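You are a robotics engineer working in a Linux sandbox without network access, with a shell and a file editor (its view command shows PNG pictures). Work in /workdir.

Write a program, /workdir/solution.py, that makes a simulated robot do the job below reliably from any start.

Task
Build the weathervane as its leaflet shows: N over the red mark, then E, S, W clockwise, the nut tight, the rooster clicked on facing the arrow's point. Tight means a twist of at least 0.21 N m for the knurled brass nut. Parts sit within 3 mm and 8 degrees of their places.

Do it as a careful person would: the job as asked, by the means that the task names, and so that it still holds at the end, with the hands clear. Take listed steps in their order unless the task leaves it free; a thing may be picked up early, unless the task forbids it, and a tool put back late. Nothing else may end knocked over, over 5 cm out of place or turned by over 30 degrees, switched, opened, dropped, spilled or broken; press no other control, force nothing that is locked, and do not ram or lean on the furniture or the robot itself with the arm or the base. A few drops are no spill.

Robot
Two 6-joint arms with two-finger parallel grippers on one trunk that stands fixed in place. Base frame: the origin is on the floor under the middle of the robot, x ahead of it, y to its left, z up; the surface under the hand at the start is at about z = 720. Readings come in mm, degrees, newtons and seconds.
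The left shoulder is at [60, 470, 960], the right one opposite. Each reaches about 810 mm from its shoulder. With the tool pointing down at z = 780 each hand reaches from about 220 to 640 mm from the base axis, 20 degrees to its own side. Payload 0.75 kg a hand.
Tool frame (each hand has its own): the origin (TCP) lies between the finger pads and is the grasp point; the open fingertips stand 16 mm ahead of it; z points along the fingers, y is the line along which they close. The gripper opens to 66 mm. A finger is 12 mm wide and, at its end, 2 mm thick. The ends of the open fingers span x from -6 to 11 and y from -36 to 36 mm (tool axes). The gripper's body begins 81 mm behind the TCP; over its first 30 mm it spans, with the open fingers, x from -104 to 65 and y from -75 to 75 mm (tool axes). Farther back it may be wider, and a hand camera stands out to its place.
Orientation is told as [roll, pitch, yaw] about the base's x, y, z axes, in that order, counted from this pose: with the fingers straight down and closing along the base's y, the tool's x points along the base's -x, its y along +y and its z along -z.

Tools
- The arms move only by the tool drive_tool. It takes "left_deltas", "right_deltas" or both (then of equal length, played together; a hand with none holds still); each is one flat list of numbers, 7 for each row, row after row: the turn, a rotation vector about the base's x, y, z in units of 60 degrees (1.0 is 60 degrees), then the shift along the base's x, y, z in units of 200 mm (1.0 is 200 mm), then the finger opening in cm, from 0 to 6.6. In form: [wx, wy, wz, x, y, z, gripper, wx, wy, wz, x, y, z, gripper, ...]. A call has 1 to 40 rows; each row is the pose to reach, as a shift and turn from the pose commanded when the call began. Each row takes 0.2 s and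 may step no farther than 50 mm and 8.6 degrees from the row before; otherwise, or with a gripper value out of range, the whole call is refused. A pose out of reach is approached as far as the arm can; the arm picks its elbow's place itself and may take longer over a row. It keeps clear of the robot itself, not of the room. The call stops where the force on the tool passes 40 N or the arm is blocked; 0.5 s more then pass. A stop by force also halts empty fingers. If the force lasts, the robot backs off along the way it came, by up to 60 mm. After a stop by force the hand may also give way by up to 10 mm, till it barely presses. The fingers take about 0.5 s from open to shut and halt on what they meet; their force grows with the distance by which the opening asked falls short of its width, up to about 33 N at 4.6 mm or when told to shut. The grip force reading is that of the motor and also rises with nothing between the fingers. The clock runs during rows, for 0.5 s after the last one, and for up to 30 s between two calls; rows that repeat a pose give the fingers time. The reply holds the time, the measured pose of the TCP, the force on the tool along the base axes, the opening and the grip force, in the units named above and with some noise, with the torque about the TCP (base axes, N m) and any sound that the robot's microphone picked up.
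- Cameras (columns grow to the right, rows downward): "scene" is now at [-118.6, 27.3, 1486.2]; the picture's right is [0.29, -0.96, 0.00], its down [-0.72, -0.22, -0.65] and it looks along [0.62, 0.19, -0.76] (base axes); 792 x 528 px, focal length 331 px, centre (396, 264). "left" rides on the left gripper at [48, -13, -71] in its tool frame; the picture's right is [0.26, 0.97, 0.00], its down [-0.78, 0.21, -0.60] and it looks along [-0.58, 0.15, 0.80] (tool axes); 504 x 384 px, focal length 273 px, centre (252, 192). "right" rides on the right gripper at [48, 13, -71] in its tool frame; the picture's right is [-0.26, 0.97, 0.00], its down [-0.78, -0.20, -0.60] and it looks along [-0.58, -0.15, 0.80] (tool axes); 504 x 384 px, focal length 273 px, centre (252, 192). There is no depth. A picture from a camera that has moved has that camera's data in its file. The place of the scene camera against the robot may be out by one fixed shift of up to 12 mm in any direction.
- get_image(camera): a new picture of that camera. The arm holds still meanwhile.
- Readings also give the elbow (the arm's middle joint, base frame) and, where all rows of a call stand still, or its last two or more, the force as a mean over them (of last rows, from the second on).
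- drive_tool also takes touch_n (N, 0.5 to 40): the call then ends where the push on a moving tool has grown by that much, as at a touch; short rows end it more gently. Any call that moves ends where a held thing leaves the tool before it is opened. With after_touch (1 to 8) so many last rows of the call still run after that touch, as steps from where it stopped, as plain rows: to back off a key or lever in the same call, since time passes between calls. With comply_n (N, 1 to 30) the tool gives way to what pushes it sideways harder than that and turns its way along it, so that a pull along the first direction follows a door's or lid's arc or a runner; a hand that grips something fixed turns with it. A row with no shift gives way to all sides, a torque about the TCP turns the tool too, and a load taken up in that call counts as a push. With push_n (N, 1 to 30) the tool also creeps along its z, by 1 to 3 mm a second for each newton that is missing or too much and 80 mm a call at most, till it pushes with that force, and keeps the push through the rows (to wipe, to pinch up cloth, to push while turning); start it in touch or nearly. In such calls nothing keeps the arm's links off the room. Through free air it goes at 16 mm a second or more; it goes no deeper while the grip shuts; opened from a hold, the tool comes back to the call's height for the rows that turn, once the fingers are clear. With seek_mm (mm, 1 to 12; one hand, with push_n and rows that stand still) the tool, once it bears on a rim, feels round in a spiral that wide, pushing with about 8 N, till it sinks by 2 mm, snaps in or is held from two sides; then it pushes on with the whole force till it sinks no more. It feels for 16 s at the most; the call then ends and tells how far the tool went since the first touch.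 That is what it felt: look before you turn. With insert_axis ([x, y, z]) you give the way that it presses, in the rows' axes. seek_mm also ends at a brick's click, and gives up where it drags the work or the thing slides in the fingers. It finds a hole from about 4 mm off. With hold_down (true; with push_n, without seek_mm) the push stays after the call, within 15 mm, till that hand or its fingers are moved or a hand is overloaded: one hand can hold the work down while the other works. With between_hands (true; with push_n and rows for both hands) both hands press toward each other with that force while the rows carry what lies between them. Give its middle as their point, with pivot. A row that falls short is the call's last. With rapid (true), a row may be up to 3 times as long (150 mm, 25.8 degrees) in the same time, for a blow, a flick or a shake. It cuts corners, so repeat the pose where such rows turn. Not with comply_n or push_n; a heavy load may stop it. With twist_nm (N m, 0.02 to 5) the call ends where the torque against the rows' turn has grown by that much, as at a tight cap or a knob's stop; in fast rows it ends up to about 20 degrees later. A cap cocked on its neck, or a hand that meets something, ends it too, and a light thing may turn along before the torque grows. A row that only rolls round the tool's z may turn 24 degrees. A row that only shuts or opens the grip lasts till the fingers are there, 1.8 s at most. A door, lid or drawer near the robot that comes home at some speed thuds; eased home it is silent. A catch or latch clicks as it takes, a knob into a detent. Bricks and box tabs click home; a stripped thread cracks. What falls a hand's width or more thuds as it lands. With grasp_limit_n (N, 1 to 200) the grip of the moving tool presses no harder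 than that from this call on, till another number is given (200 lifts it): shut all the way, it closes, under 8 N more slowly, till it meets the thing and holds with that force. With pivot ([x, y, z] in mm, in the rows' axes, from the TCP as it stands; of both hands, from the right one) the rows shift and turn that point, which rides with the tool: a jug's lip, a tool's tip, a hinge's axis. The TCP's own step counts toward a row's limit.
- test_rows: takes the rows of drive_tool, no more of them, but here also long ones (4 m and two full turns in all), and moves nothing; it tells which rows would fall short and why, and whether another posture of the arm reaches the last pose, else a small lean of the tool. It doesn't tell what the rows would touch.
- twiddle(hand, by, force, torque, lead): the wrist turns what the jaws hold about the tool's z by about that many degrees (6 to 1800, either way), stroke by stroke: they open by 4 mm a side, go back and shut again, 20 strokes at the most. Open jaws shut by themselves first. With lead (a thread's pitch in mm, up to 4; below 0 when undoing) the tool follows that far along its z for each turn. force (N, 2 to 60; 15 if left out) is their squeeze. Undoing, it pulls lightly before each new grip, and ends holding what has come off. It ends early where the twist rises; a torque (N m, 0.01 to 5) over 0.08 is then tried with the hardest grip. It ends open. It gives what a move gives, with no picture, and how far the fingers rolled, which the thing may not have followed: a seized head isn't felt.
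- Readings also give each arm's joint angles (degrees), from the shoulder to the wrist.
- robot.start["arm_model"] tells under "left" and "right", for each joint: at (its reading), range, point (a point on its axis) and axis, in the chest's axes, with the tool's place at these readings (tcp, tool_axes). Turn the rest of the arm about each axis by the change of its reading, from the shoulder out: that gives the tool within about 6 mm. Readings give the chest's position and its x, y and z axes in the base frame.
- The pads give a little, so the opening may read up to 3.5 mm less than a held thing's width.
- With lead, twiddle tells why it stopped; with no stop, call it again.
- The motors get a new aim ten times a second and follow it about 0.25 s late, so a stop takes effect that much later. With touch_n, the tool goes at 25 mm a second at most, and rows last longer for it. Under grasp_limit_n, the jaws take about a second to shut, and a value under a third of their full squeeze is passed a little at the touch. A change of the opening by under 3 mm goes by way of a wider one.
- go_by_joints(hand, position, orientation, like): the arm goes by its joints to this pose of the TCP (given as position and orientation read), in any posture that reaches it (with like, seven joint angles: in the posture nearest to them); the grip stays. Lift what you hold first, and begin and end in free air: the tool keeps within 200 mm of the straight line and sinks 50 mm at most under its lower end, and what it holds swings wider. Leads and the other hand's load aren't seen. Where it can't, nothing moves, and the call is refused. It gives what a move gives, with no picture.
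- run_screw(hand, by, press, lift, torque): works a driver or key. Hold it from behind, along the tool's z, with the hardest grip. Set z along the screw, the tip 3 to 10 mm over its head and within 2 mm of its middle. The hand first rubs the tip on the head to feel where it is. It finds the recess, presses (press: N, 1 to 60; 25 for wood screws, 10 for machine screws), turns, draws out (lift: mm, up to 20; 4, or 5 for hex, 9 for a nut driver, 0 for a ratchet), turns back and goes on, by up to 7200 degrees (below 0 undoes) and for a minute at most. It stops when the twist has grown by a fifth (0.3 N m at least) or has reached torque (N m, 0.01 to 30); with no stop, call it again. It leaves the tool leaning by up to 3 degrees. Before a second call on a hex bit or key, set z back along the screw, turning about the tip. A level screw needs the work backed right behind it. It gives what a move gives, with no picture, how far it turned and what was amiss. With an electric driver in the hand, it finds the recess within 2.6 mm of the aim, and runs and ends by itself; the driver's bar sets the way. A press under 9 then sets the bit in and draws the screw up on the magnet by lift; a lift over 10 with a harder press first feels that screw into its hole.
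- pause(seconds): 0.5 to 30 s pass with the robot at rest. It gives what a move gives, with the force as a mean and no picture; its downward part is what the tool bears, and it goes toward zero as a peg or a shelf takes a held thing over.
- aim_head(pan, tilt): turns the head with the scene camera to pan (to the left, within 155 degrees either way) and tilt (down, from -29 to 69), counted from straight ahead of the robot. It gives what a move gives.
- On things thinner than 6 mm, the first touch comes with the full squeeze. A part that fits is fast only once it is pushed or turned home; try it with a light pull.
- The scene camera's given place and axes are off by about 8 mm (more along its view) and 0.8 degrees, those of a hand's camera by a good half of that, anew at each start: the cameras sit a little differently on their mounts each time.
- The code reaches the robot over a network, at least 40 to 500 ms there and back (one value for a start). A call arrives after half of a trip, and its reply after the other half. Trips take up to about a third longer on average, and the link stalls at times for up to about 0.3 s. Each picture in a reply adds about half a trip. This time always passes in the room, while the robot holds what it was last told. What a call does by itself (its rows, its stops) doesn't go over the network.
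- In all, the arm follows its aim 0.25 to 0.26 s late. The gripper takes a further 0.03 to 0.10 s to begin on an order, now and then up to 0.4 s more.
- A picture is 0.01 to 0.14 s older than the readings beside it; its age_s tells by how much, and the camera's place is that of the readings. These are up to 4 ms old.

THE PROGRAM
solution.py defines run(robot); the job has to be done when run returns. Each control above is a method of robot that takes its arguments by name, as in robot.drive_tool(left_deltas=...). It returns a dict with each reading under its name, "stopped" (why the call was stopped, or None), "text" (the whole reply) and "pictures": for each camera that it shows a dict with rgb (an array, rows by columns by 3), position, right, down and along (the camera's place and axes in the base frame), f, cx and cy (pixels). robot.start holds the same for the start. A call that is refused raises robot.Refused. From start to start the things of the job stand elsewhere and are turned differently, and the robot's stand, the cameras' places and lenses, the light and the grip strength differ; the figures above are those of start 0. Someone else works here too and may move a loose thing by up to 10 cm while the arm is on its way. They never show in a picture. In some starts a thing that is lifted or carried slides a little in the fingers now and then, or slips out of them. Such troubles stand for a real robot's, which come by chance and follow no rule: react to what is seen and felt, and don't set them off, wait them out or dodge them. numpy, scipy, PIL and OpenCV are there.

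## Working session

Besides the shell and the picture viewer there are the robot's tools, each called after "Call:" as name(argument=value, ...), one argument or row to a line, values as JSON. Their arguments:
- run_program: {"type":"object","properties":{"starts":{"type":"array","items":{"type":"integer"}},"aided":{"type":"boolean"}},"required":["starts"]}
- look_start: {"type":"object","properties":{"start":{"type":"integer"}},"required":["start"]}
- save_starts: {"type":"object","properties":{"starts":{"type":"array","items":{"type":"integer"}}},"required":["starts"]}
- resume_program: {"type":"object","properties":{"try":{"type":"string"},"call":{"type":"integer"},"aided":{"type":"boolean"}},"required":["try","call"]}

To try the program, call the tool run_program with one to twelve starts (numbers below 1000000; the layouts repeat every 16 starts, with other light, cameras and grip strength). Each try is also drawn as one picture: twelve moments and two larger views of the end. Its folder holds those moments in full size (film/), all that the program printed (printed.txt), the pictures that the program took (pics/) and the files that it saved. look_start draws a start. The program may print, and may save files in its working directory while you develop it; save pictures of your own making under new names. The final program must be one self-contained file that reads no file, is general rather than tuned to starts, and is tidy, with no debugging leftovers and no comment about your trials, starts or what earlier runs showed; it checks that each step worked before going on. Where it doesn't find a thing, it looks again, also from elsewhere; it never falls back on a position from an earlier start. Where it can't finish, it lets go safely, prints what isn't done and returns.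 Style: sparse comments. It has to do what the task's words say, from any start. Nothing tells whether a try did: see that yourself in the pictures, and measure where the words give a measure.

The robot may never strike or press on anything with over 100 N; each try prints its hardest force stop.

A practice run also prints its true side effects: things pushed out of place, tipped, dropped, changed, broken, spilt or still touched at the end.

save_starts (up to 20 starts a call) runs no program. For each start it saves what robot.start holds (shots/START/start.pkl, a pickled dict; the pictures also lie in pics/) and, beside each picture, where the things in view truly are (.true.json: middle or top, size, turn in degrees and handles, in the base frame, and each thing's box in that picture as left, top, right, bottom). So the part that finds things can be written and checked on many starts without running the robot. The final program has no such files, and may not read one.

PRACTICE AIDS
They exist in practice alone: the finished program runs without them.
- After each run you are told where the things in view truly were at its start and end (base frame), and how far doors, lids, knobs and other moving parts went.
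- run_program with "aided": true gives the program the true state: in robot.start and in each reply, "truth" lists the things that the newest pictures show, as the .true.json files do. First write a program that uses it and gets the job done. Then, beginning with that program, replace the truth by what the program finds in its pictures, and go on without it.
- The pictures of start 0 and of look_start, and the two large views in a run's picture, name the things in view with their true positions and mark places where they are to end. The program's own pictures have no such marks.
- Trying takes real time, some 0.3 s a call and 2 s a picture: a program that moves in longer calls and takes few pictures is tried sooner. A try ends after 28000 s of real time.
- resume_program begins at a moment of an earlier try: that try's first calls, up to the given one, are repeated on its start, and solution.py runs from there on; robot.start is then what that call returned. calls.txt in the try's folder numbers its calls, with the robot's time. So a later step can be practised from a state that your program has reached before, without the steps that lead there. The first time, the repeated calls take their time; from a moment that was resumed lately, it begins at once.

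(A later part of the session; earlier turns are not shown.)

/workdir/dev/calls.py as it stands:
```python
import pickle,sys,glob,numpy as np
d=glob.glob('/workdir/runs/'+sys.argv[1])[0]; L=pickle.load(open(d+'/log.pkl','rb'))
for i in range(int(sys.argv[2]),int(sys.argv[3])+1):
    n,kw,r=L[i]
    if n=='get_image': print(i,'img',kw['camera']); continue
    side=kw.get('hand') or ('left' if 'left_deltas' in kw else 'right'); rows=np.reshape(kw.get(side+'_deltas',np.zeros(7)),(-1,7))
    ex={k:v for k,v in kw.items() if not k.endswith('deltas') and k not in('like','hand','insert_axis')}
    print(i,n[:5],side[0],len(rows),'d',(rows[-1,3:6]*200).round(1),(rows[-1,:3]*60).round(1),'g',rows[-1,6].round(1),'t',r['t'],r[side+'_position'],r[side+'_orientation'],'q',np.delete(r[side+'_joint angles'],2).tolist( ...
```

```bash
cd /workdir; grep -B12 -A2 "RAISE the W doesn't" runs/019_start7/trace.txt | cut -c1-200; python3 dev/calls.py 019_start7 434 450 | cut -c1-220
```

```text
[415 1205s 2602r]  stroke 54 [-58.9  39.8  56.3  -0.8  84.  -83.3] 24.9 [-0.23, 0.08, 0.41] True T(0 0 170 y-152 l0) base true [338.0, 11.0, 831.0] yaw -115.0 tilt 0 z [729.0, 934.0]
[420 1209s 2611r]   see (-2.2 0.0 169.0 y47.2 l2.3) R.bas:21 R.nut:56 R.rod:71 L.bas:23 L.nut:82 L.rod:73 (-1.2 -0.0 168.6 y54.7 l1.5) T(0 0 170 y-152 l0)
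[420 1209s 2611r] == step 9 cpu 358
[428 1232s 2631r] took W R10 w5 x0(-0.5) open 3.8 R.W:62 R.N:59 R.E:- R.S:- R.roo:- err [-0.6  0.3 -0.4]
[430 1234s 2637r]  lifted R.W:63 in hand [ 0.1  0.3 -0.4  0.5 -0.3 -0.5] 3.8
[432 1238s 2644r]   see (5.4 -69.6 34.3 y-90.0 l0.4) R.cro:23 R.W:58 (4.2 -69.6 34.7 y-90.0 l0.7) T(67 19 34 y11 l1)
[435 1245s 2654r]   see (5.3 -67.3 35.4 y-89.9 l0.7) L.cro:46 L.W:70 R.cro:20 R.W:61 (4.4 -68.8 37.1 y-90.1 l1.2) T(65 18 35 y12 l1)
[440 1251s 2663r]   see (0.0 -66.5 27.3 y-89.9 l0.2) L.cro:45 L.W:75 R.cro:16 R.W:58 (-0.6 -67.3 27.6 y-90.0 l0.4) T(65 13 25 y12 l2)
[446 1263s 2673r]  thread True [-0.   2.   0.7  0.3  0.1  0.2] [1.2, 3.4, 5.6] T(64 14 2 y12 l2)
[448 1265s 2675r] MOVED W true [288.0, -115.0, 731.0] yaw -27.0 tilt 90 z [729.0, 734.0] from [325.0, -53.0, 890.0]
[448 1265s 2675r] !! drive_tool ['heard: thud']
[451 1267s 2681r]   see (1.9 -66.0 4.2 y-89.8 l0.3) L.cro:43 L.W:33 R.cro:22 R.W:17 (2.0 -66.0 4.3 y-89.7 l0.2) T(136 7 -157 y88 l90)
[451 1267s 2681r] RAISE the W doesn't sit right 
[451 1267s 2681r] TROUBLE None  [None, None]
[454 1278s 2693r]  base (340.3 13.0 729.1 y-103.9 l0.1) (318.9 11.2 729.1 y-103.5 l0.1) base true [338.0, 11.0, 831.0] yaw -115.0 tilt 0 z [729.0, 934.0]
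434 img left
435 img right
436 drive r 4 d [ -0.7   3.3 -10.9] [-0.8 -0.4  0. ] g 0.0 t 1247.8 [328.4, -53.8, 937.2] [0.5, -8.0, 76.5] q [55.9, 24.6, 79.6, 3.5, 68.6, -21.8] F [1.2, 0.6, 4.5] 3.8  
437 drive r 5 d [-2.6 -1.6  0.3] [-0.7  0.6  0.1] g 0.0 t 1249.6 [325.5, -55.0, 936.0] [0.8, -7.2, 76.4] q [56.1, 24.6, 79.6, 3.5, 69.3, -21.5] F [-3.8, -6.2, 0.2] 3.8  
438 drive r 5 d [ 0.4  1.3 -0.6] [ 0.2 -0.2  0.3] g 0.0 t 1251.3 [325.3, -54.9, 934.1] [0.9, -7.1, 76.6] q [56.1, 24.8, 79.6, 3.5, 69.3, -21.7] F [-4.6, -7.5, 0.5] 3.8  
439 img left
440 img right
441 drive r 4 d [ -2.   -3.1 -12.4] [-0.6 -0.  -0.1] g 0.0 t 1254.3 [324.0, -57.1, 925.0] [0.6, -6.9, 76.8] q [56.2, 24.9, 81.4, 3.3, 67.6, -21.8] F [2.6, 2.7, 5.6] 3.8  
442 drive r 5 d [-0.6  0.1 -1.5] [ 0.3  0.  -0.1] g 0.0 t 1256.0 [322.8, -56.7, 921.4] [0.6, -6.9, 76.8] q [56.3, 25.0, 81.8, 3.3, 66.9, -21.7] F [4.3, 5.7, 5.6] 3.8  
443 drive r 5 d [ 2.6  0.3 -1.1] [ 0.5 -0.1 -0.4] g 0.0 t 1257.7 [323.1, -55.6, 921.2] [0.7, -7.3, 76.6] q [56.3, 25.1, 81.9, 3.4, 66.6, -21.6] F [0.5, 1.2, 4.3] 3.8  
444 drive r 5 d [ 2.7 -0.6 -0. ] [ 0.2 -0.2  0. ] g 0.0 t 1259.4 [325.0, -55.4, 919.4] [0.5, -7.7, 76.4] q [56.1, 25.1, 82.2, 3.4, 65.7, -21.6] F [-3.0, -1.9, 0.5] 3.8  
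445 drive r 4 d [-0.6  0.9 -4.4] [-0.5 -0.1  0.2] g 0.0 t 1260.9 [325.8, -56.0, 916.3] [0.3, -7.3, 76.5] q [56.1, 25.4, 82.2, 3.1, 65.7, -21.5] F [-6.7, -10.5, -0.8] 3.8  
446 drive r 5 d [ 0.  -0.1 -8.1] [0.  0.  0.4] g 0.0 t 1262.6 [326.5, -55.1, 911.5] [0.2, -7.4, 76.8] q [56.1, 25.9, 82.4, 3.1, 64.9, -21.9] F [1.2, 3.4, 5.6] 3.8  
447 drive r 2 d [ 1.8  1.4 13.9] [ 0.9 -0.9 -0. ] g 0.0 t 1263.7 [326.4, -55.0, 911.0] [0.2, -7.4, 76.9] q [56.1, 25.9, 82.5, 3.1, 64.8, -22.0] F [3.0, 5.9, -1.4] 3.8  
448 drive r 2 d [0. 0. 0.] [0. 0. 0.] g 1.8 t 1265.4 [326.4, -55.0, 911.1] [0.2, -7.5, 76.9] q [56.1, 25.9, 82.5, 3.1, 64.8, -22.0] F [1.0, -0.4, 0.1] 18.1  ['heard: thud']
449 drive r 5 d [-0.1 -9.2 53.8] [ 0.9 -0.7 -0.4] g 1.8 t 1267.1 [325.9, -63.5, 956.1] [0.0, -7.3, 76.7] q [55.8, 22.2, 79.6, 2.7, 71.5, -21.7] F [-1.2, -0.8, -8.4] 18.1  
450 img left
```

```bash
cd /workdir; ls dev; wc dev/p*.py; cat dev/mk.sh; cat dev/m.py; cat dev/harness.py
```

```text
a1.py
a2.py
a3.py
a4.py
a5.py
a6.py
a7.py
a8.py
a9.py
arm.pkl
ba.py
ba1.pkl
ba2.pkl
calls.py
d1.py
d2.py
d3.py
d4.py
dims.py
dl.py
e1.py
e2.py
e3.py
e4.py
fake.py
harness.py
m.py
mk.sh
mont.py
mounts.pkl
off.py
old_p7.txt
old_p8.txt
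p0_head.py
p1_geom.py
p2_models.py
p3_vision.py
p4_belief.py
p5_arm.py
p6_rig.py
p7_plan.py
p8_find.py
p9_job.py
plot.py
rp.py
show.py
sv.py
t1.py
t2.py
t3.py
t4.py
t5.py
t6.py
xlib.py
   106    395   2575 dev/p0_head.py
   139    945   6972 dev/p1_geom.py
    92    758   5836 dev/p2_models.py
   172   1142   8992 dev/p3_vision.py
   173    846   6786 dev/p4_belief.py
   187   1141   9316 dev/p5_arm.py
   195   1129   9367 dev/p6_rig.py
   340   2544  18193 dev/p7_plan.py
   453   2861  24013 dev/p8_find.py
   433   2170  20244 dev/p9_job.py
    18     61   1161 dev/plot.py
  2308  13992 113455 total
#!/bin/bash
# usage: mk.sh "TRUTH=1;RESUME='';LAST=99" [extra files]
cd /workdir/dev; C="$1"; shift; (cat p[0-9]_*.py harness.py m.py "$@"; echo "TRUTH=0;RESUME='';LAST=99"; echo "$C") > ../solution.py; python3 -m py_compile ../solution.py && rm -rf ../__pycache__


def run(robot):
    rec=Rec(robot); instrument(rec); b=None
    try:
        b=Builder(rec); rec.rig=b.rig; k=first=0
        if RESUME: k=first=restore_job(rec,b,RESUME)
        for j,step in enumerate(b.steps()):
            if j>=min(first,2) and k<=LAST:
                step(); k+=1; mark_job(rec,b,k)
    except Trouble as t: print('Gave up:',t)
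    except Exception: _tb.print_exc(limit=-4,file=__import__('sys').stdout); rec.say(_tb.format_exc())
    finally:
        try: b.clear_hands()
        except Exception: rec.say(_tb.format_exc())
        rec.save(); print(rec.n,'calls',[a for a,_ in b.remaining()])


# ---- development only
import pickle as _pickle, time as _time, traceback as _tb
np.set_printoptions(precision=1, suppress=True, linewidth=200)
NAMES={'weathervane base':'base','louvred cupola':'cupola','copper roof':'roof','large copper ball':'large ball','compass cross':'cross','small copper ball':'small ball','north letter':'N','east letter':'E','south letter':'S','west letter':'W','vane arrow':'arrow','knurled brass nut':'nut','painted rooster':'rooster','grey parts board':'board'}
def tpose(t):
    k=NAMES[t['name']]; z=t['foot_top_z'][0] if t['tilt']<2 else t['centre'][2]-t['size'][2]/2
    return shift(*t['centre'][:2],z)@rz(t['yaw'])@shift(6.5*(k=='rooster'),0,0)
class Rec:
    def __init__(s, robot):
        s.robot=robot; s.start=robot.start; s.Refused=robot.Refused; s.log=[('start',{},robot.start)]; s.truth={}; s.seen={}; s.n=0; s.np=0; s.t0=_time.time(); s.t=0; s.see(robot.start)
    def see(s,r):
        s.t=r.get('t',s.t)
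        for t in r.get('truth') or []:
            if t['name'] in NAMES:
                k=NAMES[t['name']]; o=s.truth.get(k); s.truth[k]=t
                if o and getattr(s,'rig',0) and not any(a.held and (s.rig.parts[k] is a.held or s.rig.parts[k].rides(a.held)) for a in s.rig.arms) and s.rig.parts[k].known:
                    d=np.linalg.norm(np.subtract(o['centre'],t['centre'])); e=np.linalg.norm(apply(s.rig.parts[k].pose(),SHAPES[k].middle)-t['centre'])
                    if d>6 and e>18: s.say('MOVED',tr(s,k),'from',o['centre'],loud=True)
    def __getattr__(s,name):
        f=getattr(s.robot,name)
        def g(**kw):
            r=f(**kw); s.n+=1; s.see(r); s.last=r
            c=dict(r)
            if r.get('pictures'):
                s.np+=1; c['pictures']={k:{**p,'rgb':cv2.imencode('.png',p['rgb'])[1]} for k,p in r['pictures'].items()}
            s.log.append((name,kw,c))
            if r.get('stopped') or 'heard' in r.get('text',''): s.say('!!',name,[l[:110] for l in r['text'].split('\n') if not l.startswith(('left','right','chest','head ','t:'))])
            return r
        return g
    def save(s): _pickle.dump(s.log,open('log.pkl','wb'))
    def say(s,*a,loud=False):
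        line='[%d %.0fs %.0fr] '%(s.n,s.t,_time.time()-s.t0)+' '.join(map(str,a))
        with open('trace.txt','a') as f: f.write(line+'\n')
        if loud: print(line,flush=True)
def tr(rec,k):
    t=rec.truth[k]; return '%s true %s yaw %s tilt %s z %s'%(k,t['centre'],t['yaw'],t['tilt'],t['foot_top_z'])
def ps(T): return '(%.1f %.1f %.1f y%.1f l%.1f)'%(*T[:3,3],heading(T),lean(T))
def sc(fits): return ' '.join('%s:%.2f'%(p.name[:5],f.score) for p,f in fits.items() if f)
def mark(rec,rig,label,extra=None):
    N=rig.belief.nodes; ix=lambda n:None if n is None else N.index(n)
    S=dict(n=rec.n,start=rec.start,P=rig.belief.covariance,nodes=[(ix(n.parent),n.local) for n in N],truth=rec.truth,extra=extra,
        parts={k:{a:v for a,v in vars(p).items() if a not in('belief','parent','local','slot','shape')} for k,p in rig.parts.items()},
        arms=[dict(offsets=a.joints.offsets,q=a.q,held=a.held and a.held.name,v={k:getattr(a,k) for k in('mount','gripped','asked','opening','way','bias','band','aim','wanted','reply')}) for a in rig.arms])
    _pickle.dump(S,open('ck_%s.pkl'%label,'wb')); rec.say('== mark',label) if not label.isdigit() else None
def restore(rec,path,rig=None):
    S=_pickle.load(open(path,'rb')); rec.start=S['start']; rec.n=S['n']; rec.truth=S['truth']; rig=rig or Rig(rec); N=rig.belief.nodes
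    rig.belief.covariance=S['P']
    for n,(p,l) in zip(N,S['nodes']): n.parent=None if p is None else N[p]; n.local=l
    for k,v in S['parts'].items(): vars(rig.parts[k]).update(v)
    for a,d in zip(rig.arms,S['arms']):
        a.joints.offsets=d['offsets']; a.joints.read(d['q']); a.held=d['held'] and rig.parts[d['held']]; vars(a).update(d['v'])
    rig.extra=S['extra']
    return rig
def d6(T): return untwist(T)*[1,1,1,57.3,57.3,57.3]
def mark_job(rec,b,k): mark(rec,b.rig,str(k),dict(k=k,tight=b.tight,head=b.finder.head,unsure=b.unsure)); rec.say('== step',k,'cpu %.0f'%_time.process_time())
def restore_job(rec,b,path):
    restore(rec,path,b.rig); b.tight=b.rig.extra['tight']; b.finder.head=b.rig.extra['head']; b.unsure=b.rig.extra['unsure']; return b.rig.extra['k']
def ds(p): return 'NONE' if not p else '%s%d w%.0f x%.0f(%.1f)'%(p.arm.side[0].upper(),round(180-lean(p.grip)),p.width,apply(p.grip,PAD)[0],p.cost)
def trel(rec,k,host='base'):
    if k not in rec.truth or host not in rec.truth: return '-'
    T=inv(tpose(rec.truth[host]))@tpose(rec.truth[k]); return 'T(%.0f %.0f %.0f y%.0f l%d)'%(*T[:3,3],heading(T),rec.truth[k]['tilt'])
def instrument(rec):
    fits=[]
    def wrap_(cls,name,after,before=None):
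        f=getattr(cls,name)
        def g(self,*a,**k):
            x=before and before(self,*a,**k); r=f(self,*a,**k); after(self,r,x,*a,**k); return r
        setattr(cls,name,g)
    def scores():
        t=' '.join(fits); fits.clear(); return t
    def on_fit(self,r,x,cam,view,part,*a,**k):
        fits.append('%s.%s:%s'%('LR'[cam is self.arms[1].camera],'rod' if k.get('shape') else part.name[:3],'-' if r is None else int(100*r.score))); del fits[:-14]
    wrap_(Rig,'fit',on_fit)
    rel=lambda p,h:ps(inv(h.pose())@p.pose())
    wrap_(Builder,'take',lambda s,r,x,part,plan:rec.say('took',part.name,ds(plan),'open',plan.arm.opening,scores(),'err',d6(inv(plan.grip)@inv(part.local))[:3]),lambda s,*a:fits.clear())
    wrap_(Builder,'lift',lambda s,r,x,part,plan:rec.say(' lifted',scores(),'in hand',d6(plan.grip@part.local),plan.arm.opening))
    wrap_(Builder,'compare',lambda s,r,x,arms,part,host:rec.say('  see',x,scores(),rel(part,host),trel(rec,part.name,host.name)),lambda s,arms,part,host:rel(part,host))
    wrap_(Builder,'thread',lambda s,r,x,arm,host,goal,h:rec.say(' thread',r,d6(inv(host.pose()@goal)@arm.held.pose()),arm.reply[arm.side+'_force'],trel(rec,arm.held.name,host.name)))
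    wrap_(Builder,'set_down',lambda s,r,x,plan:rec.say(' set down',scores(),ps(x.pose()),tr(rec,x.name)),lambda s,plan:plan.arm.held)
    wrap_(Builder,'shove',lambda s,r,x,part,goal:rec.say('shoved',scores(),ps(part.pose()),'goal',ps(goal),tr(rec,part.name),))
    wrap_(Builder,'mount',lambda s,r,x,name:rec.say('mounted',name,np.array(s.offset(name)),trel(rec,name)))
    wrap_(Builder,'stroke',lambda s,r,x,arm:rec.say(' stroke %.0f'%r,arm.q,arm.opening,arm.reply[arm.side+'_moment'],s.tight,trel(rec,'nut'),tr(rec,'base')))
    wrap_(Arm,'press',lambda s,r,x,*a,**k:rec.say('  pressed',a,k,'moved',(s.tool.pose()-x)[:3,3]),lambda s,*a,**k:s.tool.pose())
    def err(f,k):
        if k not in rec.truth: return '-'
        T=f.base.pose()@inv(tpose(rec.truth['base']))@tpose(rec.truth[k]); P=f.parts[k].pose(); c=f.base.pose()@inv(tpose(rec.truth['base']))@np.r_[rec.truth[k]['centre'],1]
        return 'err %s yaw %.0f lean %.0f/%d'%((apply(P,SHAPES[k].middle)-c[:3]).round(0),0 if SYMMETRY.get(k) is ROUND else wrap(heading(P)-heading(T),(SYMMETRY.get(k) or (0,360))[1]),lean(P),rec.truth[k]['tilt'])
    wrap_(Finder,'candidates',lambda s,r,x,part,sp,tum:rec.say('  cands',part.name,'tumbled'*tum,len(s.shots),[(int(100*v),*(inv(s.board.pose())@P)[:3,3].round().astype(int).tolist(),int(lean(P))) for v,P in r[:3]]))
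    wrap_(Finder,'accept',lambda s,r,x,part,pose:rec.say(' found',part.name,scores(),err(s,part.name)),lambda *a:fits.clear())
    wrap_(Finder,'find_letters',lambda s,r,x,names:rec.say(' letters',[(k,s.parts[k].known and err(s,k)) for k in names]))
    wrap_(Finder,'find_mark',lambda s,r,x:rec.say(' board',len(s.shots),err(s,'board'),ps(s.base.pose()),tr(rec,'base')))
    wrap_(Finder,'follow_base',lambda s,r,x:rec.say(' base',ps(x),ps(s.base.pose()),tr(rec,'base')),lambda s:s.base.pose())
    wrap_(Finder,'judge',lambda s,r,x,part,pose,shots=None:(shots or part.known) and fits.append('%s:%d/%d'%(part.name[:3],100*r[0],r[1])))
    wrap_(Finder,'read_letters',lambda s,r,x,names,shots:rec.say('  read',' '.join(t.split('/')[0] for t in scores().split())),lambda *a:fits.clear())
    wrap_(Finder,'find_missing',lambda *a:0,lambda s:rec.say(' stock',scores(),[p.name for p in s.parts.values() if not p.known]))
    wrap_(Builder,'review',lambda s,r,x:rec.say('review',[(k,np.array(s.offset(k)),trel(rec,k)) for k in ORDER if s.parts[k].known],[a for a,_ in s.remaining()]))
    wrap_(Builder,'clear_hands',lambda *a:0,lambda s:rec.say('TROUBLE',repr(__import__('sys').exc_info()[1]),scores(),[a.held and a.held.name for a in s.rig.arms]))
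    f0=Trouble.__init__
    Trouble.__init__=lambda s,m:(f0(s,m),rec.say('RAISE',m,' '.join(fits)))[0]
    wrap_(Arm,'follow',lambda s,r,x,path,free=True,hold=1,**k:hold==3 and rec.say('   wring %.1f %.1f'%(path[-1][5],s.q[5]),s.reply[s.side+'_moment']))
def true_pose(rec,k):
    t=rec.truth[k]; T=tpose(t)
    if t['tilt']>=2 and k!='board':
        B=tpose(rec.truth['board']); p=(inv(B)@T)[:2,3]; over=np.abs(p)-(270,140); n=np.zeros(3); i=over.argmax(); n[i]=np.sign(p[i]); n=B[:3,:3]@n
        R=rot(np.cross(UP,n)*t['tilt']*DEG)@T[:3,:3]; T=frame(np.array(t['centre'])-R@SHAPES[k].middle,R)
    return T
```

```bash
cd /workdir; cat dev/p0*.py dev/p1*.py dev/p2*.py
```

```text
import math
from contextlib import suppress
from functools import cache, partial
from itertools import cycle, islice, product

import cv2
import numpy as np
from scipy.optimize import linear_sum_assignment
from scipy.sparse.csgraph import dijkstra
from scipy.spatial import cKDTree
from scipy.spatial.transform import Rotation

DEG = np.pi / 180
UP = np.array([0.0, 0.0, 1.0])


def unit(v):
    v = np.asarray(v, float)
    return v / (np.linalg.norm(v, axis=-1, keepdims=True) + 1e-12)


def wrap(angle, period=360.0):
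    return (angle + period / 2) % period - period / 2


def rot(v):
    return cv2.Rodrigues(np.asarray(v, float))[0]


def rotvec(R):
    return Rotation.from_matrix(R[:3, :3]).as_rotvec()


def frame(p=(0, 0, 0), R=None):
    T = np.eye(4)
    T[:3, 3] = p
    if R is not None:
        T[:3, :3] = R
    return T


def shift(x, y, z):
    return frame((x, y, z))


def rx(angle):
    c, s = math.cos(angle * DEG), math.sin(angle * DEG)
    return np.array([[1, 0, 0, 0], [0, c, -s, 0], [0, s, c, 0], [0, 0, 0, 1]])


def ry(angle):
    c, s = math.cos(angle * DEG), math.sin(angle * DEG)
    return np.array([[c, 0, s, 0], [0, 1, 0, 0], [-s, 0, c, 0], [0, 0, 0, 1]])


def rz(angle):
    c, s = math.cos(angle * DEG), math.sin(angle * DEG)
    return np.array([[c, -s, 0, 0], [s, c, 0, 0], [0, 0, 1, 0], [0, 0, 0, 1]])


def inv(T):
    return frame(-T[:3, :3].T @ T[:3, 3], T[:3, :3].T)


def apply(T, points):
    return np.asarray(points, float) @ T[:3, :3].T + T[:3, 3]


def twist(d):
    return frame(d[:3], rot(d[3:]))


def untwist(T):
    return np.r_[T[:3, 3], rotvec(T)]


def apart(a, b):
    """Distance (mm) and angle (degrees) between two poses."""
    cosine = ((a[:3, :3] * b[:3, :3]).sum() - 1) / 2
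    return np.linalg.norm(a[:3, 3] - b[:3, 3]), math.degrees(math.acos(min(1, max(-1, cosine))))


def blend(a, b, count):
    turn, way = rotvec(inv(a) @ b), b[:3, 3] - a[:3, 3]
    return [frame(a[:3, 3] + way * t, a[:3, :3] @ rot(turn * t)) for t in np.arange(1, count + 1) / count]


def adjoint(T):
    """Carries a small motion (shift, turn) from the frame T into its parent."""
    R, A = T[:3, :3], np.zeros((6, 6))
    A[:3, :3] = A[3:, 3:] = R
    x, y, z = T[:3, 3]
    A[:3, 3:] = np.array([[0, -z, y], [z, 0, -x], [-y, x, 0]]) @ R
    return A


def heading(T):
    return np.degrees(np.arctan2(T[1, 0] - T[0, 1], T[0, 0] + T[1, 1]))


def lean(T):
    return np.degrees(np.arccos(np.clip(T[2, 2], -1, 1)))


def spread(xy, z, tilt, yaw):
    return np.diag(np.array([xy, xy, z, tilt * DEG, tilt * DEG, yaw * DEG]) ** 2)


# ---------------------------------------------------------------- shapes

def ring(radius, z, n=24):
    a = (np.arange(n) + 0.5) * 2 * np.pi / n
    return np.c_[radius * np.cos(a), radius * np.sin(a), np.full(n, float(z))]


def rect(wx, wy, z, x=0.0, y=0.0):
    return np.array([[x + i * wx / 2, y + j * wy / 2, z] for i, j in ((1, 1), (-1, 1), (-1, -1), (1, -1))])


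def box(wx, wy, z0, z1, x=0.0, y=0.0):
    return np.array([rect(wx, wy, z0, x, y), rect(wx, wy, z1, x, y)])


def lathe(*profile, n=24):
    return np.array([ring(r, z, n) for r, z in profile])


def plate(outline, thickness):
    return np.array([[(x, y, z) for x, z in outline] for y in (-thickness / 2, thickness / 2)], float)


def stroke(a, b, width, thickness):
    a, b = np.array(a, float), np.array(b, float)
    side = unit(b - a)[::-1] * (-width / 2, width / 2)
    return plate([a - side, b - side, b + side, a + side], thickness)


def oval(x, z, wx, wz, n=20):
    return ring(0.5, 0, n)[:, :2] * (wx, wz) + (x, z)


def facets(rings):
    """Face planes and edges of the convex solid that is spanned by a stack of rings."""
    k, n = rings.shape[:2]
    after = np.roll(rings, -1, 1)
    side = np.cross(after[1:] - rings[:-1], rings[1:] - after[:-1]).reshape(-1, 3)
    caps = np.cross(rings[[0, -1]], after[[0, -1]]).sum(1)
    normals = unit(np.r_[caps[:1], side, caps[1:]])
    middles = np.r_[[rings[0].mean(0)], (rings[:-1] + after[1:]).reshape(-1, 3) / 2, [rings[-1].mean(0)]]
    normals *= np.sign(((middles - rings.mean((0, 1))) * normals).sum(1))[:, None]
    face = np.r_[np.zeros(n, int), 1 + np.arange(len(side)), np.full(n, len(side) + 1)].reshape(k + 1, n)
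    starts = np.r_[rings.reshape(-1, 3), rings[:-1].reshape(-1, 3)]
    ends = np.r_[after.reshape(-1, 3), rings[1:].reshape(-1, 3)]
    one = np.r_[face[:-1].ravel(), face[1:-1].ravel()]
    two = np.r_[face[1:].ravel(), np.roll(face[1:-1], 1, 1).ravel()]
    return np.c_[normals, (normals * middles).sum(1)], np.stack([starts, ends, normals[one], normals[two]], 1)


def skin(solids, step):
    """Points all over the surfaces of boxes and wedges."""
    points = []
    for (a, b, c, d), (e, f, g, h) in np.asarray(solids, float):
        for p, q, r, s in ((a, b, c, d), (e, f, g, h), (a, b, f, e), (b, c, g, f), (c, d, h, g), (d, a, e, h)):
            u, v = (np.linspace(0, 1, int(np.linalg.norm(sides, axis=1).max() / step) + 2)[:, None]
                    for sides in ([q - p, r - s], [s - p, r - q]))
            points.append(((p + u * (q - p)) * (1 - v[:, None]) + (s + u * (r - s)) * v[:, None]).reshape(-1, 3))
    return np.unique(np.concatenate(points).round(2), axis=0)


class Shape:
    """Convex solids plus outlines drawn on them, with points sampled along all edges."""

    def __init__(self, solids, marks=(), step=1.5):
        self.solids = [np.asarray(s, float) for s in solids]
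        parts = [facets(s) for s in self.solids]
        self.planes = [p for p, _ in parts]
        self.middles = np.array([s.mean((0, 1)) for s in self.solids])
        self.radii = np.array([np.linalg.norm(s - m, axis=2).max() for s, m in zip(self.solids, self.middles)])
        self.corners = np.concatenate([s.reshape(-1, 3) for s in self.solids])
        self.low, self.high = self.corners.min(0), self.corners.max(0)
        self.middle, self.radius = (self.low + self.high) / 2, np.linalg.norm(self.high - self.low) / 2
        groups = [e for _, e in parts]
        for line, normal in marks:
            normals = np.tile(normal, (len(line), 1))
            groups.append(np.stack([line, np.roll(line, -1, 0), normals, normals], 1))
        self.edges = np.concatenate(groups)
        a, b, n1, n2 = self.edges.transpose(1, 0, 2)
        length = np.linalg.norm(b - a, axis=1)
        count = np.maximum(1, np.round(length / step)).astype(int)
        edge = np.repeat(np.arange(len(a)), count)
        part = np.concatenate([(np.arange(c) + 0.5) / c for c in count])
        points, n1, n2 = a[edge] + part[:, None] * (b - a)[edge], n1[edge], n2[edge]
        bend = (n1 * n2).sum(1)[:, None]
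        drawn = np.repeat(np.arange(len(groups)), [len(g) for g in groups])[edge] >= len(parts)
        under1 = self.contains(points + 0.3 * unit(n1 * bend - n2) + 0.1 * n1)
        under2 = self.contains(points + 0.3 * unit(n2 * bend - n1) + 0.1 * n2)
        meets = self.contains(points + 0.15 * (n1 + n2))
        keep = (drawn | ~(under1 | under2) | (meets & ~(under1 & under2))) & (length[edge] > 0.2)
        self.edge, self.part = edge[keep], part[keep]
        self.points, self.n1, self.n2 = points[keep], n1[keep], n2[keep]
        self.along = ((b - a) / count[:, None])[self.edge]
        self.sharp = (drawn | (bend[:, 0] < 0.8))[keep]

    def contains(self, points, margin=0.0):
        inside = np.zeros(len(points), bool)
        for planes, middle, radius in zip(self.planes, self.middles, self.radii):
            near = np.flatnonzero(((points - middle) ** 2).sum(1) < (radius + margin) ** 2)
            inside[near] |= (points[near] @ planes[:, :3].T - planes[:, 3] < margin).all(1)
        return inside

    def gap(self, points, limit):
        """How far the points stay outside the shape, up to the limit."""
        points = points[((points > self.low - limit) & (points < self.high + limit)).all(1)]
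        if len(points):
            near = ((points[:, None] - self.middles) ** 2).sum(2) < (self.radii + limit) ** 2
            for k in np.flatnonzero(near.any(0)):
                limit = min(limit, (points[near[:, k]] @ self.planes[k][:, :3].T - self.planes[k][:, 3]).max(1).min())
        return limit

    def hides(self, eye, points, margin):
        """Which of the points lie behind a solid (grown by margin) as seen from the eye."""
        ray = points - eye
        far = np.linalg.norm(ray, axis=1)
        ray = ray / far[:, None]
        offset = self.middles - eye
        ahead = ray @ offset.T
        near = (offset ** 2).sum(1) - ahead ** 2 < (self.radii + max(margin, 0)) ** 2
        hidden = np.zeros(len(points), bool)
        for k in np.flatnonzero(near.any(0)):
            i = np.flatnonzero(near[:, k] & ~hidden)
            planes = self.planes[k]
            rate = ray[i] @ planes[:, :3].T
            t = (planes[:, 3] + margin - planes[:, :3] @ eye) / np.where(np.abs(rate) < 1e-9, 1e-9, rate)
            enter = np.where(rate <= -1e-9, t, 0).max(1, initial=0)
            leave = np.where(rate > -1e-9, t, np.inf).min(1)
            hidden[i] = enter < np.minimum(leave, far[i] - max(margin, 0))
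        return hidden

    def outline(self, eye):
        """Indices of the edge points that show from the eye, and which of them are contour."""
        view = eye - self.points
        front1, front2 = (view * self.n1).sum(1) > 0, (view * self.n2).sum(1) > 0
        i = np.flatnonzero((front1 != front2) | (front1 & self.sharp))
        i = i[~self.hides(eye, self.points[i], -0.12)]
        return i, (front1 != front2)[i]


# ---------------------------------------------------------------- the kit, the gripper

TABLE = 720.0
BOARD_TOP = 9.0
ROD_TOP, LEDGE = 205.0, 165.8
SLOT_RADIUS = 66.1
HOLDERS = [(130, -97), (200, -97), (130, -35), (200, -35)]
LETTERS = "NESW"


def ball(radius, height, hole):
    a = np.linspace(-1, 1, 7) * np.arcsin(height / 2 / radius)
    return Shape([lathe(*zip(radius * np.cos(a), height / 2 + radius * np.sin(a)))],
                 [(ring(hole, height), UP), (ring(hole, 0), -UP)])


def letter(*lines, overlap=0.0):
    solids = [box(12, 4.7, 0, 13.3), box(27.8, 4.7, 13.3, 16.7)]
    for line in lines:
        for a, b in zip(np.array(line[:-1], float), np.array(line[1:], float)):
            solids.append(stroke(a - overlap * unit(b - a), b + overlap * unit(b - a), 4.7, 4.7))
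    return Shape(solids, step=1.0)


def holed(solids, hole, height):
    return Shape(solids, [(hole + (0, 0, height), UP), (hole, -UP)])


def make_shapes():
    square = rect(9.2, 9.2, 0)
    quarters = [rz(90 * k) for k in range(4)]
    shapes = {
        "board": Shape([box(540, 280, 0, BOARD_TOP)] + [box(27.9, 15.8, BOARD_TOP, 21, x, y) for x, y in HOLDERS], step=3),
        "base": Shape([[rect(112, 112, 0), rect(114.2, 114.2, 1.2), rect(114.2, 114.2, 18.8), rect(112, 112, 20)], box(7.7, 7.7, 20, LEDGE),
                       lathe((2.85, LEDGE), (2.85, 180), n=12), lathe((2.4, 180), (2.4, 203), (0.9, ROD_TOP), n=12)],
                      [(np.array([(-26.2, -31.7, 20), (26.2, -31.7, 20), (0, -53.9, 20)]), UP)], 2.0),
        "block": Shape([box(78, 61, 0, 41)], [(ring(4, 41, 12), UP)]),
        "cupola": holed([box(55.8, 55.8, 0, 52)], square, 52),
        "roof": holed([[rect(72, 72, 0), rect(72, 72, 2.9), rect(21.8, 21.8, 21.2)], box(21.8, 21.8, 21.2, 34)], square, 34),
        "large ball": ball(17.9, 28, 5.65),
        "small ball": ball(13.3, 20, 5.65),
        "nut": holed([lathe((8.5, 0), (8.5, 2.3), n=12), lathe((13.7, 2.3), (13.7, 14))], ring(3.1, 0, 12), 14),
        "cross": Shape([box(23.6, 23.6, 0, 16)]
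                       + [apply(q, s) for q in quarters for s in (box(43.6, 4.8, 3.2, 8, 33.6), box(21.7, 13.6, 0, 16, SLOT_RADIUS))],
                       [(square + (0, 0, 16), UP), (square, -UP)] + [(apply(q, rect(13.1, 5.9, 16, SLOT_RADIUS)), UP) for q in quarters]),
        "N": letter([(-11.05, 16), (-11.05, 50)], [(11.05, 16), (11.05, 50)], [(-11.1, 48.8), (11.1, 18.5)]),
        "E": letter([(-9.8, 16), (-9.8, 50.3)], [(-9.8, 48), (11.4, 48)], [(-9.8, 33.2), (7.4, 33.2)], [(-9.8, 18.3), (11.4, 18.3)]),
        "S": letter([(10.7, 43.9), (4.3, 48.1), (-4.5, 48.1), (-10.2, 43.4), (-9.8, 37.6), (-4, 34.4), (5.2, 32.8), (10.4, 29),
                     (10.7, 23.2), (5, 19.2), (-3.9, 19.1), (-10, 23.2)], overlap=0.8),
        "W": letter([(-16.3, 49.6), (-8, 17.8), (0, 41.6), (8, 17.8), (16.3, 49.6)]),
        "arrow": Shape([lathe((8.85, 0), (8.85, 22.5)), lathe((2.6, 22.5), (2.6, 32), (1, 34), n=12), box(127, 4.7, 16.2, 21.1, 0.8),
                        plate([(64.3, 6.1), (93.9, 18.7), (64.3, 31.3)], 4.6)]
                       + [plate([(-93.6, 18.7 + s), (-85, 18.7), (-59.1, 18.7), (-69, 18.7 + s)], 2.6) for s in (-12.7, 12.7)]),
        "rooster": Shape([lathe((7.85, 0), (7.85, 15), (4.3, 19.5), n=16), plate([(-4.2, 19.5), (4.2, 19.5), (6.2, 32), (-6.2, 32)], 5.9),
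                          plate(oval(0, 45.3, 51.7, 33.3), 5.9), plate(oval(-3, 46.2, 29.7, 15.6), 6.7),
                          plate([(10, 57), (18.4, 79), (28.7, 76), (28.7, 58.5), (24.6, 42)], 5.9),
                          plate(oval(24.8, 80.7, 13.9, 13.9, 12), 5.9), plate(oval(31.9, 71.4, 5.5, 11, 10), 4.6),
                          plate([(30, 83.3), (39, 80.3), (30, 78.5)], 4)]
                         + [plate(oval(23.8 + 6.25 * i, 90.6 - 2 * abs(i), 6.2, 11.7, 10), 4.6) for i in (-1, 0, 1)]
                         + [plate(feather, 4.4) for feather in (
                             [(-16.6, 57.7), (-18.8, 76.2), (-24.6, 87.3), (-32.9, 91.7), (-31.9, 76), (-28, 50)],
                             [(-36.1, 79.8), (-45.1, 79.8), (-39.8, 68), (-27, 52), (-27, 70)],
                             [(-43.1, 68.9), (-51.5, 65.9), (-44.8, 58.8), (-27, 49), (-28, 60)],
                             [(-46.5, 57.6), (-51.6, 52), (-42.9, 47.2), (-24, 45.7), (-28, 54)])]),
    }
    return shapes


def finger_solid(side, *sections):
    return [[(a, side * inner, z), (b, side * inner, z), (b, side * outer, z), (a, side * outer, z)]
            for a, b, inner, outer, z in sections]


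SHAPES = make_shapes()
UNMARKED = Shape(SHAPES["base"].solids, step=2.0)
ROD = Shape(SHAPES["base"].solids[1:], step=1.0)
TIP, KNEE = (8.9, -1.1, 0.16, 1.7, 16), (19.6, -20.2, 5.44, 25.7, -38)
WINDOWS = {side: np.array([(2.7, 1.92 * side, -2), (9.9, 5.44 * side, -38), (-10.2, 5.44 * side, -38)]) for side in (-1, 1)}
FINGERS = {side: Shape([finger_solid(side, TIP, KNEE)], step=8) for side in (-1, 1)}
KNUCKLES = {side: Shape([finger_solid(side, KNEE, (29, -29, 6.5, 32, -52)),
                         finger_solid(side, (29, -29, 6.5, 32, -52), (29, -29, 8, 38, -82))], step=8) for side in (-1, 1)}
HOUSING = Shape([box(68, 152, -125, -81), box(76, 80, -235, -125), box(78, 54, -160, -100, -69)], step=20)
CAMERA_CASE = {side: box(36, 28, -100, -62, 50, -13 * side) for side in (-1, 1)}
FINGER_SKIN = {side: np.r_[skin(FINGERS[side].solids, 3.5), skin(KNUCKLES[side].solids, 7)] for side in (-1, 1)}
BODY_SKIN = {side: skin(HOUSING.solids + [CAMERA_CASE[side]], 10) for side in (-1, 1)}
LIMB = Shape([box(330, 70, -35, 35, 150)], step=40)
LIMB_SKIN = skin(LIMB.solids, 25)
TRUNK_PLATE = Shape([box(400, 1400, 600, 835, -25)], step=200)
CLUTTER = Shape([box(2400, 600, 0, 330, 0, 620), box(600, 1200, 0, 700, -760, 720)], step=400)
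UNSEEN = Shape([box(760, 560, 0, 105, 0, 40)], step=400)
```

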